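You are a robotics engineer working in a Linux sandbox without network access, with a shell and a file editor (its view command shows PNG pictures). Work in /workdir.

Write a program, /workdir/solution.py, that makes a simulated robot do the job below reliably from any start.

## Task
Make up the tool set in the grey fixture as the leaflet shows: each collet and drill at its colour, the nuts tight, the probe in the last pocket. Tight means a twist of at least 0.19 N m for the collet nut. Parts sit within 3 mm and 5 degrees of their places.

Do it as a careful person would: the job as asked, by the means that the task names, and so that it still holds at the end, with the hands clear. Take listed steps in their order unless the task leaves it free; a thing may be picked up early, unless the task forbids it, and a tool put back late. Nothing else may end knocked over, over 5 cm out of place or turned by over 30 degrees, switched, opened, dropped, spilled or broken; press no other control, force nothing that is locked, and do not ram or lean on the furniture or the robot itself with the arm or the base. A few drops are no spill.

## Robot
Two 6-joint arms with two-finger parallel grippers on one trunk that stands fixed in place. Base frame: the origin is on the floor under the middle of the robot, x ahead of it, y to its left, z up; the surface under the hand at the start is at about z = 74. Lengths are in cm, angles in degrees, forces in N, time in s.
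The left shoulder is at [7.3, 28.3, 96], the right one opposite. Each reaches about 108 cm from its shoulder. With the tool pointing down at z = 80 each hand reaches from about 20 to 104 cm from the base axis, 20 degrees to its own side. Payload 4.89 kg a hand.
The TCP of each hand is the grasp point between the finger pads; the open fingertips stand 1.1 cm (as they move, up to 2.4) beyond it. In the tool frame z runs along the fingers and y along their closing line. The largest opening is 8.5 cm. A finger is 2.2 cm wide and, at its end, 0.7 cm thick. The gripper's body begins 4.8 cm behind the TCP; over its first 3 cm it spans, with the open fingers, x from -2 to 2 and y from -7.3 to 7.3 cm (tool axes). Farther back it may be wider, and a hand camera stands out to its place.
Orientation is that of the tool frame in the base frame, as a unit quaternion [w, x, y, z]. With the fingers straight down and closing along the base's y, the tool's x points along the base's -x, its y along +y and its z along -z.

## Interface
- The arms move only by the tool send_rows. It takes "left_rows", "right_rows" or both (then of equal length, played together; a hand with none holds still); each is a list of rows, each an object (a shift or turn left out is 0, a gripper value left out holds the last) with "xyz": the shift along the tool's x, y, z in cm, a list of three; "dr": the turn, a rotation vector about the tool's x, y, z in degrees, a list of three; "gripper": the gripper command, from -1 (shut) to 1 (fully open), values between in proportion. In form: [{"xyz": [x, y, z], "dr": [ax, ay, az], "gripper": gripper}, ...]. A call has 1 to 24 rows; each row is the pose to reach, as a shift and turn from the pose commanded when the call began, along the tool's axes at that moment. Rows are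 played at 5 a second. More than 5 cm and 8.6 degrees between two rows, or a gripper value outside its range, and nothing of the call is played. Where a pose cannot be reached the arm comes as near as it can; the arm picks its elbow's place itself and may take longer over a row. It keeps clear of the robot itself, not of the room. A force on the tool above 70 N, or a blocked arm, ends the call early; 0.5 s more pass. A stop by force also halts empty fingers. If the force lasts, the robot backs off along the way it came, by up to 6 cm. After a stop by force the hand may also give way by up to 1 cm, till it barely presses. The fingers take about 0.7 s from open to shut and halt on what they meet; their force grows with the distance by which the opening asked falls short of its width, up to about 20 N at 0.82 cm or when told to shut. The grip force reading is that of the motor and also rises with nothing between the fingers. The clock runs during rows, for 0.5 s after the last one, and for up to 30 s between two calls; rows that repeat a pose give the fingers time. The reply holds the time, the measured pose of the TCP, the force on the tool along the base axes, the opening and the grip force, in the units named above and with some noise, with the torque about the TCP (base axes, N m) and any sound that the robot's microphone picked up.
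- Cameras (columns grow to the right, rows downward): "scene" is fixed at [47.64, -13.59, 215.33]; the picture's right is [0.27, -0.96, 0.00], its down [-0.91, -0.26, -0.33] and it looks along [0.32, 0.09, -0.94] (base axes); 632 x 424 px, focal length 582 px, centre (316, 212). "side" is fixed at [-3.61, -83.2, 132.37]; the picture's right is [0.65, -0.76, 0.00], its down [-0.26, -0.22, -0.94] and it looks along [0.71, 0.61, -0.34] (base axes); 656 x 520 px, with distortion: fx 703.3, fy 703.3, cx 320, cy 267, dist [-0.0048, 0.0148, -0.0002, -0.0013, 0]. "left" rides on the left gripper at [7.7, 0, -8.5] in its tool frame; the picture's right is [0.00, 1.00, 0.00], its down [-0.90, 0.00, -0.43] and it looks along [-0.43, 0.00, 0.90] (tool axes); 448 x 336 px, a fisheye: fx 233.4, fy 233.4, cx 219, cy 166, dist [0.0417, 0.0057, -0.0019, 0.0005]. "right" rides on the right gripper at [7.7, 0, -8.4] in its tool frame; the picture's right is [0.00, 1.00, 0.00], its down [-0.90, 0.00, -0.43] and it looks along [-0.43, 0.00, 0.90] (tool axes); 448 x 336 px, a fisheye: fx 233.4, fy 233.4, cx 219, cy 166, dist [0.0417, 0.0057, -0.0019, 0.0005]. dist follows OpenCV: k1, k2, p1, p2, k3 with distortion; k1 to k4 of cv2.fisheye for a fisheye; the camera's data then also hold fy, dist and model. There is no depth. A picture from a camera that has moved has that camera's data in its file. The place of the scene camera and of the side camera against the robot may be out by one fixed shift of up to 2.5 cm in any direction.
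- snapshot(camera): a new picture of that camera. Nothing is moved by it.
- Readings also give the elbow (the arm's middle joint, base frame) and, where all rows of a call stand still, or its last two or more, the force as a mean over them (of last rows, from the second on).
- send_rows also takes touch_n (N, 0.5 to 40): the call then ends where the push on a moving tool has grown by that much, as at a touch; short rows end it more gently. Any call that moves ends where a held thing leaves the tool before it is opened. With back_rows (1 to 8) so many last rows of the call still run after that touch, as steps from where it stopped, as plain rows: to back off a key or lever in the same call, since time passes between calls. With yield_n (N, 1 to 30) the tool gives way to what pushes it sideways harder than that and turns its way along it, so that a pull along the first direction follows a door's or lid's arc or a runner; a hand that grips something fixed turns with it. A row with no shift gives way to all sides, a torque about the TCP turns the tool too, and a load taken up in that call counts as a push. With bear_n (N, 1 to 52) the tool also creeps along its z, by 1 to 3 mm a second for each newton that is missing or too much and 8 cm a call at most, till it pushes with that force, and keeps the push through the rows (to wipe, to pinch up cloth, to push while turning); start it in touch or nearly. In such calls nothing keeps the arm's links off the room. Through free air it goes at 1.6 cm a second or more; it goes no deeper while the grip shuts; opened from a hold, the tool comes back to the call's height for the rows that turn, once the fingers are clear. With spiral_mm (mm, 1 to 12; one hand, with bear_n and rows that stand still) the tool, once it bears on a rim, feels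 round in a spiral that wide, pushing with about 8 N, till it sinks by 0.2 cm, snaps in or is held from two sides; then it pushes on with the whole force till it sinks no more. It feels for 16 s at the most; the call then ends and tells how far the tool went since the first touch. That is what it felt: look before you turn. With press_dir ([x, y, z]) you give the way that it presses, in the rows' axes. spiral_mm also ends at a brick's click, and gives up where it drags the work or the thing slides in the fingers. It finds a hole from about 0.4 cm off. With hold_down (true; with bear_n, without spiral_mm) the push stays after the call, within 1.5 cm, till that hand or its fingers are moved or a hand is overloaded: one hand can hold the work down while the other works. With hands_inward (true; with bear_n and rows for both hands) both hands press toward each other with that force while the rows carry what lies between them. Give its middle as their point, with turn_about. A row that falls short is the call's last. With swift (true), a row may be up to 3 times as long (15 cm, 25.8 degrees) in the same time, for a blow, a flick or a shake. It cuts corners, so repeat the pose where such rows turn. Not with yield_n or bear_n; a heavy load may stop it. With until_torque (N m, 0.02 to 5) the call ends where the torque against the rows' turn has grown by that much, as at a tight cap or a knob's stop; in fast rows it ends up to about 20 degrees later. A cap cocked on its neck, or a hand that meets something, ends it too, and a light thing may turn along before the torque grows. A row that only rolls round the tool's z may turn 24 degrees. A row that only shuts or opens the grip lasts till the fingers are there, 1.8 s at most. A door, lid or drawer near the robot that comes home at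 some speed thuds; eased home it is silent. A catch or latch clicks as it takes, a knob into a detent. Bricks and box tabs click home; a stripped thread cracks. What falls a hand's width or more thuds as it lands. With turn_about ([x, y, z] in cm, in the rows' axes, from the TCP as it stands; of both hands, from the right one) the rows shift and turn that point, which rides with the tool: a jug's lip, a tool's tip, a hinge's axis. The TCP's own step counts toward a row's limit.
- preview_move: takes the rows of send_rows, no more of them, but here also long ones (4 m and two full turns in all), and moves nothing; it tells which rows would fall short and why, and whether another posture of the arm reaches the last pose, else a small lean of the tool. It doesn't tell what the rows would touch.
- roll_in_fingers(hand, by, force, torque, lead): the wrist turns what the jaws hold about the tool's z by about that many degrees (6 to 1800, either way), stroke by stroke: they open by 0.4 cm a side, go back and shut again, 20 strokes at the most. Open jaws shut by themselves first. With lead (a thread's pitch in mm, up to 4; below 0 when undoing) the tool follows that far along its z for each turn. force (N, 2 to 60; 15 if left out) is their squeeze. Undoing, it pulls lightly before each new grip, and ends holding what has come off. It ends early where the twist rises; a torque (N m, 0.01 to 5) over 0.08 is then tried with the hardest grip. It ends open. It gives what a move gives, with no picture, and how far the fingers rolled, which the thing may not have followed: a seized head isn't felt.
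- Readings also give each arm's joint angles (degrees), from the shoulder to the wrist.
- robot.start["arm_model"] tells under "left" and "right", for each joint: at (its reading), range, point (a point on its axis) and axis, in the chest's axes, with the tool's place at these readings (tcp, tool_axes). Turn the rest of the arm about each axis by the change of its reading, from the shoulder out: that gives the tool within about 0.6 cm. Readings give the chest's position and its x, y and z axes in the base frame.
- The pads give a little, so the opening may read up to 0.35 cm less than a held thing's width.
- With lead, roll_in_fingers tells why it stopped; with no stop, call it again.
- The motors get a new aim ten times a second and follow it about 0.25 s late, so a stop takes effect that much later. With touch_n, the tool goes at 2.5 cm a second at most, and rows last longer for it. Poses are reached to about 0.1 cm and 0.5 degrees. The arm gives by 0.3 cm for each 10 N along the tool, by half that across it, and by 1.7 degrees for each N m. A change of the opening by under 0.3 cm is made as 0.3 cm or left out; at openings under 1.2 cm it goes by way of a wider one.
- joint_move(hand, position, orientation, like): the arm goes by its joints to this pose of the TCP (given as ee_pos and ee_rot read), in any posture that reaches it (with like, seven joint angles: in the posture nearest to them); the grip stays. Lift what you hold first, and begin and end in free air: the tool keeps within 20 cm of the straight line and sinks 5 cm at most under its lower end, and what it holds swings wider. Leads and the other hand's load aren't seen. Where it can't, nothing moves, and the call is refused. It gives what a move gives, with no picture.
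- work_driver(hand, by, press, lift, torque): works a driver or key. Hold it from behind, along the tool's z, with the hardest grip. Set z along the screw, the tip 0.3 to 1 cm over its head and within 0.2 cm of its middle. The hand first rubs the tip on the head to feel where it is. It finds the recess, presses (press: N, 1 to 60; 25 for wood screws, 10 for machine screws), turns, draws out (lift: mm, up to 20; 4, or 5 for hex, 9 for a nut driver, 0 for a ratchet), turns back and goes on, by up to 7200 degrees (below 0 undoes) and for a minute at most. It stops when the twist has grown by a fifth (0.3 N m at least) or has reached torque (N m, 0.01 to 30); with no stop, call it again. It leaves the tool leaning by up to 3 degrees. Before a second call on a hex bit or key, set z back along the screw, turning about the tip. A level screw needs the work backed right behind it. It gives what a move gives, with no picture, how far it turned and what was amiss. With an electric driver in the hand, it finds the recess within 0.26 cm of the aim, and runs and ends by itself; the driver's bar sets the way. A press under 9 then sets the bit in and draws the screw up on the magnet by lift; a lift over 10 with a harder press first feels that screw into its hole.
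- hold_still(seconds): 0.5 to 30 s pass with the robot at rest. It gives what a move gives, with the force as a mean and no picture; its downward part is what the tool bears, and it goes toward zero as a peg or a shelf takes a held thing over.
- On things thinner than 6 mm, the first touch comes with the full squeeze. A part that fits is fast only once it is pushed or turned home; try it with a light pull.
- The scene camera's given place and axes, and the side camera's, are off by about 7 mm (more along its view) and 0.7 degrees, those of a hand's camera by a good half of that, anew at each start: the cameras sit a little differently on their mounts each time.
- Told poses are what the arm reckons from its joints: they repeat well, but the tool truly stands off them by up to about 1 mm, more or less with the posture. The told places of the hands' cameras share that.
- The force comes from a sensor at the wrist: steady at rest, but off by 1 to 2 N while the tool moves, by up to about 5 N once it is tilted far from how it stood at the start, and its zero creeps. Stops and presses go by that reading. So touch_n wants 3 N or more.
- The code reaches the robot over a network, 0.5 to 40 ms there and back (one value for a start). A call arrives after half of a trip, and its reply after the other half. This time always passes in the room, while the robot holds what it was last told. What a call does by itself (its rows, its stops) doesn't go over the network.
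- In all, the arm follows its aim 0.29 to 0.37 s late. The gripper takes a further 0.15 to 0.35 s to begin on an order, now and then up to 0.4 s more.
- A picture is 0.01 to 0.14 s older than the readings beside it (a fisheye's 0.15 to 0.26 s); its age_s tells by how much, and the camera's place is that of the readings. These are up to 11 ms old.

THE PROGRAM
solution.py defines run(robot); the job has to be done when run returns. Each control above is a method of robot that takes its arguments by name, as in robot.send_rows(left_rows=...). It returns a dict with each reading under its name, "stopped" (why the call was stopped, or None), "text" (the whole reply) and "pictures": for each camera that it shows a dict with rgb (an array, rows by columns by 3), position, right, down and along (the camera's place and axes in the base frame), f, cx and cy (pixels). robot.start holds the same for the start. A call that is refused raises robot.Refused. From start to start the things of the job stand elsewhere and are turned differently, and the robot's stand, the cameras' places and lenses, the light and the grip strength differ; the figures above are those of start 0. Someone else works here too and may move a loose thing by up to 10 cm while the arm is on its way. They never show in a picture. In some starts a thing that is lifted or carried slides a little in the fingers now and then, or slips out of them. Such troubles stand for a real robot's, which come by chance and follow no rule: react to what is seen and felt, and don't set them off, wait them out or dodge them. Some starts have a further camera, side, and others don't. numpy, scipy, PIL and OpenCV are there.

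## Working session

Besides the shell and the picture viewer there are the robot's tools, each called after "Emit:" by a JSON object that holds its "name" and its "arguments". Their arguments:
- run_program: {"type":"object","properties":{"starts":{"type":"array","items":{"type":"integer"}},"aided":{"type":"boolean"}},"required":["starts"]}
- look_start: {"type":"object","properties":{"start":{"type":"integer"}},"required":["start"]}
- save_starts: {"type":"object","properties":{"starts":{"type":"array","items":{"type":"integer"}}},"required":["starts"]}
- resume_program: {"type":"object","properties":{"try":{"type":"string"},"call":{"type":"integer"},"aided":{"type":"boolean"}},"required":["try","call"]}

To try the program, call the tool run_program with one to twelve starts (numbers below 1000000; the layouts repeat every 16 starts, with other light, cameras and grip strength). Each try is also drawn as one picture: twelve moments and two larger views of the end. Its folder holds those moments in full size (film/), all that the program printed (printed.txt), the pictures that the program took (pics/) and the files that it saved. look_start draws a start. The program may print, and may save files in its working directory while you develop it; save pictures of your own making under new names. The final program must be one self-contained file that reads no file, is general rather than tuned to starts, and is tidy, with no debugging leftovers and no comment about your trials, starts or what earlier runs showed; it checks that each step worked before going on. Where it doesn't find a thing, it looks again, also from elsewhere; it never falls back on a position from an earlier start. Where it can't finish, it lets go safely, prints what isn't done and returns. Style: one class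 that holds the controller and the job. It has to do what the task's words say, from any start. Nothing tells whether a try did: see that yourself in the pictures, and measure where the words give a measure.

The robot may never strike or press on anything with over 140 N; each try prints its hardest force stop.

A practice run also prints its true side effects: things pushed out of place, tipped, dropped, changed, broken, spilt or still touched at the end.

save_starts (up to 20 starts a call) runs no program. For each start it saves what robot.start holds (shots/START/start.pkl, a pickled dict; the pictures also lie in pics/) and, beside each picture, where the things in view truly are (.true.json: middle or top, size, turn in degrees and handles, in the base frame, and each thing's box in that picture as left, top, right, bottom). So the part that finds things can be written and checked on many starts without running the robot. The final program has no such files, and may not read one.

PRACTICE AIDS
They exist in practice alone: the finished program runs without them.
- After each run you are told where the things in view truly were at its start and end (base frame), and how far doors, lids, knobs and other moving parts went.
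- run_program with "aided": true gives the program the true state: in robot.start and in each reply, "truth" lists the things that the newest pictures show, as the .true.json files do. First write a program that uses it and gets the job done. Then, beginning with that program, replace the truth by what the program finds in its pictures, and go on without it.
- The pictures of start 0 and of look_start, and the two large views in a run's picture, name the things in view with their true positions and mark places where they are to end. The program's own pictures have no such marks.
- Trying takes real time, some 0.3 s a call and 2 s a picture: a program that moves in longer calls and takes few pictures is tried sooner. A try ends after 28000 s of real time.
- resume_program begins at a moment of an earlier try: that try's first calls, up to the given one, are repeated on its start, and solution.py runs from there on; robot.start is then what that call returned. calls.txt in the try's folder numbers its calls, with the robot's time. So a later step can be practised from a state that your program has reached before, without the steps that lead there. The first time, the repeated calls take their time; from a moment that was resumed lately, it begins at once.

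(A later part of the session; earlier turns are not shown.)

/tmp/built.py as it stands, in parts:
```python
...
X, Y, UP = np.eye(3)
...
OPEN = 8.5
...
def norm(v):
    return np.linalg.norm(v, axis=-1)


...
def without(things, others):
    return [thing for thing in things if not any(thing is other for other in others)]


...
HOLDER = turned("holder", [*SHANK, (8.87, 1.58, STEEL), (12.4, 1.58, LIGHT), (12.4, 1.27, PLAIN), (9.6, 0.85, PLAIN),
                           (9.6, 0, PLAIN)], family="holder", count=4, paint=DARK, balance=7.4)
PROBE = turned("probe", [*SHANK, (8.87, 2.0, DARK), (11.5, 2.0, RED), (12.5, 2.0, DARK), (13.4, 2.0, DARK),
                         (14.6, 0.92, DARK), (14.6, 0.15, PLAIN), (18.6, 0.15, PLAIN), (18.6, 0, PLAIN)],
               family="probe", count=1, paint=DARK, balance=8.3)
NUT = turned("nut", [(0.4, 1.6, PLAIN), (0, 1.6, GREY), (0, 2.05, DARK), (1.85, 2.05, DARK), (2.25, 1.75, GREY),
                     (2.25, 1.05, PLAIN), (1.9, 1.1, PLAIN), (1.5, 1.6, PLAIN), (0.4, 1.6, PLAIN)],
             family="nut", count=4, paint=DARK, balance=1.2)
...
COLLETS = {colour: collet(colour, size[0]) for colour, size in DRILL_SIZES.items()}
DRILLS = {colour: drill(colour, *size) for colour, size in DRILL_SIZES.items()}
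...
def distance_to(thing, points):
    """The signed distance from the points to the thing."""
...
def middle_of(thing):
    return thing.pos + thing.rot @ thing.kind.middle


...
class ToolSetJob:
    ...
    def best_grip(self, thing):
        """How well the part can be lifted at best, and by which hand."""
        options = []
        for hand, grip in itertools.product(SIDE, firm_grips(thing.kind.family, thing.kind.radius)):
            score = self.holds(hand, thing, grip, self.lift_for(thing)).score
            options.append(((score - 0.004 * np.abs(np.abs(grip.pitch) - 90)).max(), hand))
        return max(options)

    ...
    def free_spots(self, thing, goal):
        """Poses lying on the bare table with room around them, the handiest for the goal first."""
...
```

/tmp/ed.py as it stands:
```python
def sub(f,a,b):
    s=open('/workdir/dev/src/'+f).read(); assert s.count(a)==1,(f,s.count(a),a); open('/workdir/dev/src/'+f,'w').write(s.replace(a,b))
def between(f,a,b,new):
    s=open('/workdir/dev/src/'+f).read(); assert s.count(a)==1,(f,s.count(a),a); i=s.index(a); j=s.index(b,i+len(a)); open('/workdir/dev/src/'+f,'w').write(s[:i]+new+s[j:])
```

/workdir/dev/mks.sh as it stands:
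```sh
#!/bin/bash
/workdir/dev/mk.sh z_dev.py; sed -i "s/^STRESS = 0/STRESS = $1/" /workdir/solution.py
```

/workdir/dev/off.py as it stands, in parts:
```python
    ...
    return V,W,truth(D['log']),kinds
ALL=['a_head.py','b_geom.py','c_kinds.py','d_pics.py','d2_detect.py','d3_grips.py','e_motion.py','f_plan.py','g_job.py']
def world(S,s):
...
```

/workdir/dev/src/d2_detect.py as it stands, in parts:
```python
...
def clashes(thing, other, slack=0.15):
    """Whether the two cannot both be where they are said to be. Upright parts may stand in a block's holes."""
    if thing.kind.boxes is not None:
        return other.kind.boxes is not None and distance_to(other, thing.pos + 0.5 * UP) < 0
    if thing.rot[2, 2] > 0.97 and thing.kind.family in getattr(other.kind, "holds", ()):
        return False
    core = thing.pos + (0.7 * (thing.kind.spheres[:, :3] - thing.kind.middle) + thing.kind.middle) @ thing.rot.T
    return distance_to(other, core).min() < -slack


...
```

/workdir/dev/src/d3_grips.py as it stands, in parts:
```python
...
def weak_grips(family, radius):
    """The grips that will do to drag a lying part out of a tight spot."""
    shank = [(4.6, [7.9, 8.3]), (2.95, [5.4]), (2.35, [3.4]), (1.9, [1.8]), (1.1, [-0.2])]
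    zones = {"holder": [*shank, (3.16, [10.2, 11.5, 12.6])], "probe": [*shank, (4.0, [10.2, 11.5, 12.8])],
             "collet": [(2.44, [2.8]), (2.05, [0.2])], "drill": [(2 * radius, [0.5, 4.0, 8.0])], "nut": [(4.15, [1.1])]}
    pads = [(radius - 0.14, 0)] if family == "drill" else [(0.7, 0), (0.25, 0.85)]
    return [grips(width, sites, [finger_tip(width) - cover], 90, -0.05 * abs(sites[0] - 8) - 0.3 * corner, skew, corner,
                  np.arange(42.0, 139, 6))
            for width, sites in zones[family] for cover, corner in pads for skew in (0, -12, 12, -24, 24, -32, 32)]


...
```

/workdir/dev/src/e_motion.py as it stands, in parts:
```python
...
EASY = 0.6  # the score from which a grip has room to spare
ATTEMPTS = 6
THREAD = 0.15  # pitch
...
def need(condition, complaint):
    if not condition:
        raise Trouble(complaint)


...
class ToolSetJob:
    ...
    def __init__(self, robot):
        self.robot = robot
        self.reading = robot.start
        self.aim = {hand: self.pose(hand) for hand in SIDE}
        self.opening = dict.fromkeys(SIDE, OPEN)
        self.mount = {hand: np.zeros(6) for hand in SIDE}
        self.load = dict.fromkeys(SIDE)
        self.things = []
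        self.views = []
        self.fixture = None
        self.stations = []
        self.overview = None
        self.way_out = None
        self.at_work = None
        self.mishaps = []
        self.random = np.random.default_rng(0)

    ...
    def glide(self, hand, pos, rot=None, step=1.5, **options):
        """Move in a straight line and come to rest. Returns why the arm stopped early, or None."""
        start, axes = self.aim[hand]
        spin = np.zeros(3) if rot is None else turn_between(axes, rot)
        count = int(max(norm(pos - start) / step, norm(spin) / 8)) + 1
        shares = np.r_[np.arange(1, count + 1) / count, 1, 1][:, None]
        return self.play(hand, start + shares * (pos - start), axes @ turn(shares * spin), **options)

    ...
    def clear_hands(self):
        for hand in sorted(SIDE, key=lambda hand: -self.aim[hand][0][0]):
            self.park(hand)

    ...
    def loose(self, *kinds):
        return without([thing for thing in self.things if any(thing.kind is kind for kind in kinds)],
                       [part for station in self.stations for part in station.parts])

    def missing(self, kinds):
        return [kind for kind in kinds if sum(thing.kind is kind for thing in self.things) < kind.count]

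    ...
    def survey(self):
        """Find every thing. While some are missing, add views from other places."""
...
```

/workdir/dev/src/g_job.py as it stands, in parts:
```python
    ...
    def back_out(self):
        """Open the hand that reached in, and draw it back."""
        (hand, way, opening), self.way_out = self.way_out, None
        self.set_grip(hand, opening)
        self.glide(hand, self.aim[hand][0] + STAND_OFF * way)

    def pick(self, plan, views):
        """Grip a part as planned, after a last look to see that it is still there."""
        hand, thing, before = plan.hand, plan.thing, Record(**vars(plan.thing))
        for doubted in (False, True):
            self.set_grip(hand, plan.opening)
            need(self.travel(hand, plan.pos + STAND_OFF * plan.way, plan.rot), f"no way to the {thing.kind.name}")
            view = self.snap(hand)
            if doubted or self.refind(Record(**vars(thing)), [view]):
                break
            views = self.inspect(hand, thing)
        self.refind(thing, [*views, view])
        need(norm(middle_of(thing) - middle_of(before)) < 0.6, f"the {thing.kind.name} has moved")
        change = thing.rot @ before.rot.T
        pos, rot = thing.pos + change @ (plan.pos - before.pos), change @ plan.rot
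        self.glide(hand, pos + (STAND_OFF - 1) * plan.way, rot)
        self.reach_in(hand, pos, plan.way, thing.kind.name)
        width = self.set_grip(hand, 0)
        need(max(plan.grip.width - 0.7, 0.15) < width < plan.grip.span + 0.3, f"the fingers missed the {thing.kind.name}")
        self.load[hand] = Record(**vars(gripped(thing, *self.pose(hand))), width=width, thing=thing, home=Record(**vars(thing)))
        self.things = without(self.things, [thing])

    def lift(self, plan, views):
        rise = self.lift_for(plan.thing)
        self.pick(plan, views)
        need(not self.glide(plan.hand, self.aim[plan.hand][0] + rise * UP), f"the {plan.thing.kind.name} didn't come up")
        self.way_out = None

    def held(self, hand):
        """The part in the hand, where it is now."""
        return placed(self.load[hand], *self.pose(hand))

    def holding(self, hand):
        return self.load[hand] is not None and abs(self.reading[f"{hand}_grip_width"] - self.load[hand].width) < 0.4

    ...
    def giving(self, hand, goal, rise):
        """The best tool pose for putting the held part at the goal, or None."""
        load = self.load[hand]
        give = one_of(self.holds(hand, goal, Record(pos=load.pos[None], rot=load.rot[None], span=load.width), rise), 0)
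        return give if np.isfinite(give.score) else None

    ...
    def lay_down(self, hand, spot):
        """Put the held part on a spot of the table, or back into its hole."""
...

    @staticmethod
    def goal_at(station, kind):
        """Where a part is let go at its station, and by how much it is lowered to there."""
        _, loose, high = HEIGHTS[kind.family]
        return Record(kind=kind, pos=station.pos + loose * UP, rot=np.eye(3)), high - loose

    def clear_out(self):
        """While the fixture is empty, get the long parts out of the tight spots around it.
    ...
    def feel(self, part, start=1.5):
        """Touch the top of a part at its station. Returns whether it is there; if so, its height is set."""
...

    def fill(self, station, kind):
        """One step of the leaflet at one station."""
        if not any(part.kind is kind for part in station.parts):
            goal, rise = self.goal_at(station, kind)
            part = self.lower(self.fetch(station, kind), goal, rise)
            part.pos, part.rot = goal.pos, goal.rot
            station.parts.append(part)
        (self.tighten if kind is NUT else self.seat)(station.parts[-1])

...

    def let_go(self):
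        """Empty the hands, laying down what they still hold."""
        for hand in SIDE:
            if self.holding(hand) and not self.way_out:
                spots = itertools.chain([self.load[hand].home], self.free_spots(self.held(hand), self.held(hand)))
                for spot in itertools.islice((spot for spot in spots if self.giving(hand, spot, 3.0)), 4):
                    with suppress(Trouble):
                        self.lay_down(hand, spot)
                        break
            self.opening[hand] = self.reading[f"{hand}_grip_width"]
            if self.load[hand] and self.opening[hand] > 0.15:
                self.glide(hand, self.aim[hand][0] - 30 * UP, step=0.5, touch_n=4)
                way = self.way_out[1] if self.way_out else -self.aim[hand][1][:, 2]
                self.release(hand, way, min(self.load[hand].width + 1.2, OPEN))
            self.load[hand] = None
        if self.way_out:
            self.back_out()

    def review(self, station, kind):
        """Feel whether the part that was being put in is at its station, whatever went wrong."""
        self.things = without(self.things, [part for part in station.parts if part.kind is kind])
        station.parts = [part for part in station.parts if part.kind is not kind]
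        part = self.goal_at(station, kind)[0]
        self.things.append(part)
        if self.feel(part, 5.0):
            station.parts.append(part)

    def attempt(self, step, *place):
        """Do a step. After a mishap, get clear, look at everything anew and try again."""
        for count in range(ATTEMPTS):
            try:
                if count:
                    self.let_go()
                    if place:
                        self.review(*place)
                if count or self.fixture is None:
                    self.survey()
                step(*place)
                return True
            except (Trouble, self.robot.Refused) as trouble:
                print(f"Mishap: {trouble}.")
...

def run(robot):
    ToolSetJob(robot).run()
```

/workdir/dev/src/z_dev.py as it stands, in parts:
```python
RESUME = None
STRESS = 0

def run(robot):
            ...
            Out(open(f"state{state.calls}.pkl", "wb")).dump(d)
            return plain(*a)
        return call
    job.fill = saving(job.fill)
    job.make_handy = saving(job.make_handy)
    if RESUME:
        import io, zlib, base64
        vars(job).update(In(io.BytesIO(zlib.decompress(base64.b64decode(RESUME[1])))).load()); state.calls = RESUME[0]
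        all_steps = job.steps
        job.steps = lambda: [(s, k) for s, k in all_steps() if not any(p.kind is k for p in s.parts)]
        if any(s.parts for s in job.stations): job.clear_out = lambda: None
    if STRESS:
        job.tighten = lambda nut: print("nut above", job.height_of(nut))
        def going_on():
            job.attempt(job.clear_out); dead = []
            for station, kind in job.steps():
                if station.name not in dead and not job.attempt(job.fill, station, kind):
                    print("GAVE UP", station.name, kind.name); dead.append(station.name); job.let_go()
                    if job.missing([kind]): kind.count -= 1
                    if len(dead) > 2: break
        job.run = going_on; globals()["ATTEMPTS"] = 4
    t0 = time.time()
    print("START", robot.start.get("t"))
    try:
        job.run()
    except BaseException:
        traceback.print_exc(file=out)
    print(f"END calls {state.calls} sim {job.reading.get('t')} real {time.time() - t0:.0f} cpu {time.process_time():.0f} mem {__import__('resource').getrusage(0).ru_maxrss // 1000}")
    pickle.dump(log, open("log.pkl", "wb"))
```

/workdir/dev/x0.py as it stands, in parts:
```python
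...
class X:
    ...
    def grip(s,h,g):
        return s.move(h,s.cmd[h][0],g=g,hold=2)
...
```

```bash
cd /workdir/dev; python3 - <<'E'
from ed import *
sub('d2_detect.py','''    return distance_to(other, core).min() < -slack''','''    together = other.kind.boxes is None and norm(middle_of(thing) - middle_of(other)) < min(thing.kind.radius, other.kind.radius)
    return together or distance_to(other, core).min() < -slack''')
sub('d3_grips.py','(1.9, [1.8])','(2.0, [2.4])')
sub('g_job.py','''        need(max(plan.grip.width - 0.7, 0.15) < width < plan.grip.span + 0.3, f"the fingers missed the {thing.kind.name}")
''','''        need(0.15 < width < plan.grip.span + 0.5, f"the fingers missed the {thing.kind.name}")
''')
sub('g_job.py','''        self.pick(plan, views)
        need(not self.glide(plan.hand''','''        self.pick(plan, views)
        need(self.load[plan.hand].width > plan.grip.width - 0.7, f"the fingers took the {plan.thing.kind.name} at the wrong place")
        need(not self.glide(plan.hand''')
between('g_job.py','''    def let_go(self):''','''def run(robot):''','''    def let_go(self):
        """Empty the hands, laying down what they still hold, and draw them back."""
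        for hand, load in self.load.items():
            if self.holding(hand) and not self.way_out:
                spots = itertools.chain([load.home], self.free_spots(self.held(hand), self.held(hand)))
                for spot in itertools.islice((spot for spot in spots if self.giving(hand, spot, 3.0)), 4):
                    with suppress(Trouble):
                        self.lay_down(hand, spot)
                        break
            if self.holding(hand):
                self.glide(hand, self.aim[hand][0] - 30 * UP, step=0.5, touch_n=4)
            if self.load[hand]:
                self.way_out = self.way_out or (hand, -self.aim[hand][1][:, 2], min(load.width + 1.2, OPEN))
            self.load[hand] = None
        if self.way_out:
            self.back_out()

    def review(self, station, kind):
        """Feel whether the part that was being put in is at its station, whatever went wrong."""
        self.things = without(self.things, [part for part in station.parts if part.kind is kind])
        station.parts = [part for part in station.parts if part.kind is not kind]
        part = self.goal_at(station, kind)[0]
        self.things.append(part)
        try:
            if self.feel(part, 5.0):
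                station.parts.append(part)
        finally:
            self.things = without(self.things, without([part], station.parts))

    def attempt(self, work):
        """Do some work. After a mishap, get clear, look at everything anew and try again."""
        for count in range(ATTEMPTS):
            try:
                if count:
                    self.let_go()
                    if self.step:
                        self.review(*self.step)
                if count or self.fixture is None:
                    self.survey()
                work()
                return True
            except (Trouble, self.robot.Refused) as trouble:
                print(f"Mishap: {trouble}.")
                self.mishaps += [self.at_work] if self.at_work else []
                self.at_work = None
        return False

    def steps(self):
        """The leaflet's steps in their order, as (station, kind of part)."""
        tools = self.stations[:4]
        return [*((station, HOLDER) for station in tools), *((station, COLLETS[station.name]) for station in tools),
                *((station, DRILLS[station.name]) for station in tools), *((station, NUT) for station in tools),
                *((station, PROBE) for station in self.stations[4:])]

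    def advance(self):
        """Do the next step. Among parts of one family, one that is hemmed in waits for the others."""
        due = [step for step in self.to_do if step[1].family == self.to_do[0][1].family]
        begun = [step for step in due if self.has(*step)]
        free = (step for step in due if any(np.isfinite(self.best_grip(part)[0]) for part in self.loose(step[1])))
        self.step = next(itertools.chain(begun, free, due))
        self.fill(*self.step)
        self.to_do, self.step = without(self.to_do, [self.step]), None

    def run(self):
        self.attempt(self.clear_out)
        self.to_do = self.steps()
        while self.to_do and self.attempt(self.advance):
            pass
        self.let_go()
        self.clear_hands()
        for station, kind in self.to_do:
            print(f"Not done: the {kind.name} at the {station.name} pocket.")
        if self.fixture is None:
            print("Nothing is done: the fixture wasn't found.")


''')
sub('g_job.py','''    def fill(self, station, kind):
        """One step of the leaflet at one station."""
        if not any(part.kind is kind for part in station.parts):''','''    @staticmethod
    def has(station, kind):
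        return any(part.kind is kind for part in station.parts)

    def fill(self, station, kind):
        """One step of the leaflet at one station."""
        if not self.has(station, kind):''')
sub('e_motion.py','''        self.overview = None
''','''        self.to_do = []
        self.step = None
        self.overview = None
''')
sub('e_motion.py','ATTEMPTS = 6','ATTEMPTS = 8')
between('z_dev.py','''        all_steps = job.steps''','''    if STRESS:
        job.tighten''','''        todo = job.to_do
        if todo: job.clear_out = lambda: None; job.steps = lambda: todo
        job.step = None
''')
between('z_dev.py','''            job.attempt(job.clear_out); dead''','''        job.run = going_on''','''            job.attempt(job.clear_out); job.to_do = job.steps(); dead = 0
            while job.to_do and dead < 3:
                if not job.attempt(job.advance):
                    station, kind = job.step or job.to_do[0]
                    print("GAVE UP", station.name, kind.name); dead += 1; job.let_go(); job.step = None
                    job.to_do = [s for s in job.to_do if s[0] is not station]
                    if job.missing([kind]): kind.count -= 1
''')
E
sed -i 's/^STRESS = 0$/STRESS = 0/' src/z_dev.py; cd ..; grep -n "" runs/020_start2/out.txt | sed -n 118,150p | cut -c1-190;  grep -n -B8 -A3 "Mishap" runs/020_start4/out.txt | head -14 | cut -c1-190; grep -n -B4 -A3 "Mishap" runs/020_start11/out.txt | head -24 | cut -c1-190
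```

```text
118:#406 t1140 fill yellow holder
119:  #406 t1140 stage left holder[95.9  15.7  76.28]t91 err[-0.    0.    0.08]t90 holder[ 89.99 -15.97  81.8 ]t0 err[-0.01 -7.97  0.8 ]t0 7.90
120:    #412 refind holder[95.84 15.72 76.29]t91 err[-0.06  0.02  0.09]t90 b0.67 n2
121:    #412 t1154 pick plan(left holder[95.84 15.72 76.29]t91 err[-0.06  0.02  0.09]t90 z[ 0.15 -0.26 -0.95] cam-0.3 w4.6 o5.6 s1.57) [_,_]
122:      #416 refind holder[95.78 15.78 76.29]t91 err[-0.12  0.08  0.09]t90 b0.60 n1
123:      #416 refind holder[95.84 15.74 76.33]t92 err[-0.06  0.04  0.13]t90 b0.65 n3
124:    #422 load False holder[86.91 37.02 79.2 ]t90 err[0.01 0.02 0.2 ]t88 w4.56
125:    #423 stopped in row 10 (left hand): the force on the tool chang
126:    -> release holder[87.03 36.99 76.38]t90 err[ 0.03 -0.31  0.18]t90
127:  #430 refind holder[86.9  37.22 76.28]t91 err[-0.1  -0.08  0.08]t90 b0.67 n2
128:  #430 t1190 pick plan(left holder[86.9  37.22 76.28]t91 err[-0.1  -0.08  0.08]t90 z[ 0.65 -0.01 -0.76] cam-0.7 w4.6 o6.8 s2.05) [_,_]
129:    #433 refind holder[86.57 37.29 76.28]t91 err[-0.43 -0.01  0.08]t90 b0.75 n1
130:    #433 refind holder[86.9  37.26 76.28]t91 err[-0.1  -0.04  0.08]t90 b0.67 n3
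131:  #437 t1205 lower left holder[ 89.99 -15.97  81.8 ]t0 err[-0.01 -7.97  0.8 ]t0 7.90
132:    #438 stopped in row 4 (left hand): the held thing left the tool
133:    #438 TROUBLE in carry: the holder slipped out
134:Mishap: the holder slipped out.
135:#438 t1206 let_go 
136:  #439 stopped in row 22 (left hand): the force on the tool chang
137:  -> release holder[87.09 36.73 79.57]t91 err[ 0.19 -0.47  3.37]t90
138:#441 t1215 review yellow holder
139:  #446 feel False above 0.80 holder[ 89.99 -15.97  81.8 ]t0 err[-0.01 -7.97  0.8 ]t0 F1.6,-0.5
140:#446 t1232 survey 
141:    take_stock #491 cpu552 [] missing []
142:    holder[86.94 37.21 76.07]t90 err[ 0.04  0.01 -0.13]t90 b0.77
143:    rummage #505 cpu554 [[87.12 36.73 74.  ]] missing []
144:#505 t1366 fill yellow holder
145:  #511 refind holder[86.89 37.17 76.28]t91 err[-0.01 -0.03  0.08]t90 b0.67 n2
146:  #511 t1380 pick plan(left holder[86.89 37.17 76.28]t91 err[-0.01 -0.03  0.08]t90 z[ 0.65 -0.01 -0.76] cam-0.7 w4.6 o6.8 s2.06) [_,_]
147:    #514 refind holder[86.6  37.25 76.28]t91 err[-0.3   0.05  0.08]t90 b0.71 n1
148:    #514 refind holder[86.88 37.21 76.28]t91 err[-0.02  0.01  0.08]t90 b0.67 n3
149:  #518 t1395 lower left holder[ 89.99 -15.97  81.8 ]t0 err[-0.01 -7.97  0.8 ]t0 7.90
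150:    #521 load False holder[ 90.19 -15.89  89.51]t0 err[-0.11  0.01  0.11]t1 w4.61
31-  -> release holder[101.66  24.93  76.38]t91 err[-0.04 -0.17  0.18]t90
32-  #67 refind holder[101.72  24.97  76.11]t89 err[ 0.02 -0.13 -0.09]t90 b0.76 n2
33-#67 t206 drag right probe[ 95.34 -24.22  76.26]t94 err[ 0.04 -0.02  0.06]t94
34-  #74 refind probe[ 95.28 -24.15  76.24]t91 err[-0.02  0.05  0.04]t94 b0.63 n2
35-  #74 t251 pick plan(right probe[ 95.28 -24.15  76.24]t91 err[-0.02  0.05  0.04]t94 z[ 0.5  -0.13 -0.85] cam0.5 w1.9 o4.6 s2.30) slide[4.05 0.76]6.0 [_,_]
36-    #77 refind probe[ 95.37 -24.21  76.24]t91 err[ 0.07 -0.01  0.04]t94 b0.66 n1
37-    #77 refind probe[ 95.3  -24.2   76.24]t92 err[0.   0.   0.04]t94 b0.64 n3
38-    #80 TROUBLE in pick: the fingers missed the probe
39:Mishap: the fingers missed the probe.
40-#80 t286 let_go 
41-#82 t289 survey 
42-    take_stock #126 cpu278 [] missing []
--
221-  #575 t1569 lower left yellow drill[94.95 -5.98 88.75]t0 err[12.55  9.62  5.25]t0 5.70
32-  #65 refind probe[ 95.04 -28.52  76.25]t90 err[ 0.04 -0.02  0.15]t92 b0.72 n2
33-#65 t195 fill red holder
34-  #71 refind holder[85.07 40.02 76.3 ]t91 err[-3.03 -6.38  0.1 ]t90 b-0.05 n2
35-  #71 TROUBLE in inspect: the holder isn't where it was
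36:Mishap: the holder isn't where it was.
37-#71 t221 let_go 
38-#71 t221 review red holder
39-  #76 feel False above 0.80 holder[89.99 13.01 81.8 ]t0 err[ -9.21 -24.89   5.6 ]t90 F-0.1,-0.1
--
68-    #195 refind holder[88.01 46.33 76.31]t91 err[-0.09 -0.07  0.11]t90 b0.63 n3
69-  #199 t559 lower left holder[89.99  5.01 81.8 ]t0 err[-0.01 -7.89  0.8 ]t0 7.90
70-#202 STRESS DROP holder at [-1.98 31.93 19.63] w0.0
71-    #202 TROUBLE in carry: the holder slipped out
72:Mishap: the holder slipped out.
73-#202 t566 let_go 
74-#202 t566 review blue holder
75-  #207 feel False above 0.80 holder[89.99  5.01 81.8 ]t0 err[-0.01 -7.89  0.8 ]t0 F-0.1,-0.3
--
250-  #681 feel True above 0.41 nut[90.12 12.89 87.73]t0 err[ 0.12 -0.11 -0.07]t0 F0.9,-1.1
251-nut above 0.4051964204822873
252-#681 t1822 fill blue nut
253-  #681 TROUBLE in make_handy: no grip on the nut
254:Mishap: no grip on the nut.
255-#681 t1822 let_go 
```

```bash
cd /workdir/dev; wc -l src/*; cat mk.sh mks.sh; ls /workdir/runs | tail -12
```

```text
    25 src/a_head.py
   131 src/b_geom.py
   158 src/c_kinds.py
   182 src/d2_detect.py
    93 src/d3_grips.py
   183 src/d_pics.py
   356 src/e_motion.py
   175 src/f_plan.py
    50 src/f_survey0.py
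   397 src/g_job.py
   141 src/z_dev.py
  1891 total
#!/bin/bash
cd /workdir/dev/src
cat a_head.py b_geom.py c_kinds.py d_pics.py d2_detect.py d3_grips.py e_motion.py f_plan.py g_job.py $@ > /workdir/solution.py
python3 -m py_compile /workdir/solution.py && wc -l /workdir/solution.py
#!/bin/bash
/workdir/dev/mk.sh z_dev.py; sed -i "s/^STRESS = 0/STRESS = $1/" /workdir/solution.py
018_start12
018_start5
018_start6
018_start8
019_start1
019_start12
019_start8
019_start9
020_start10
020_start11
020_start2
020_start4
```

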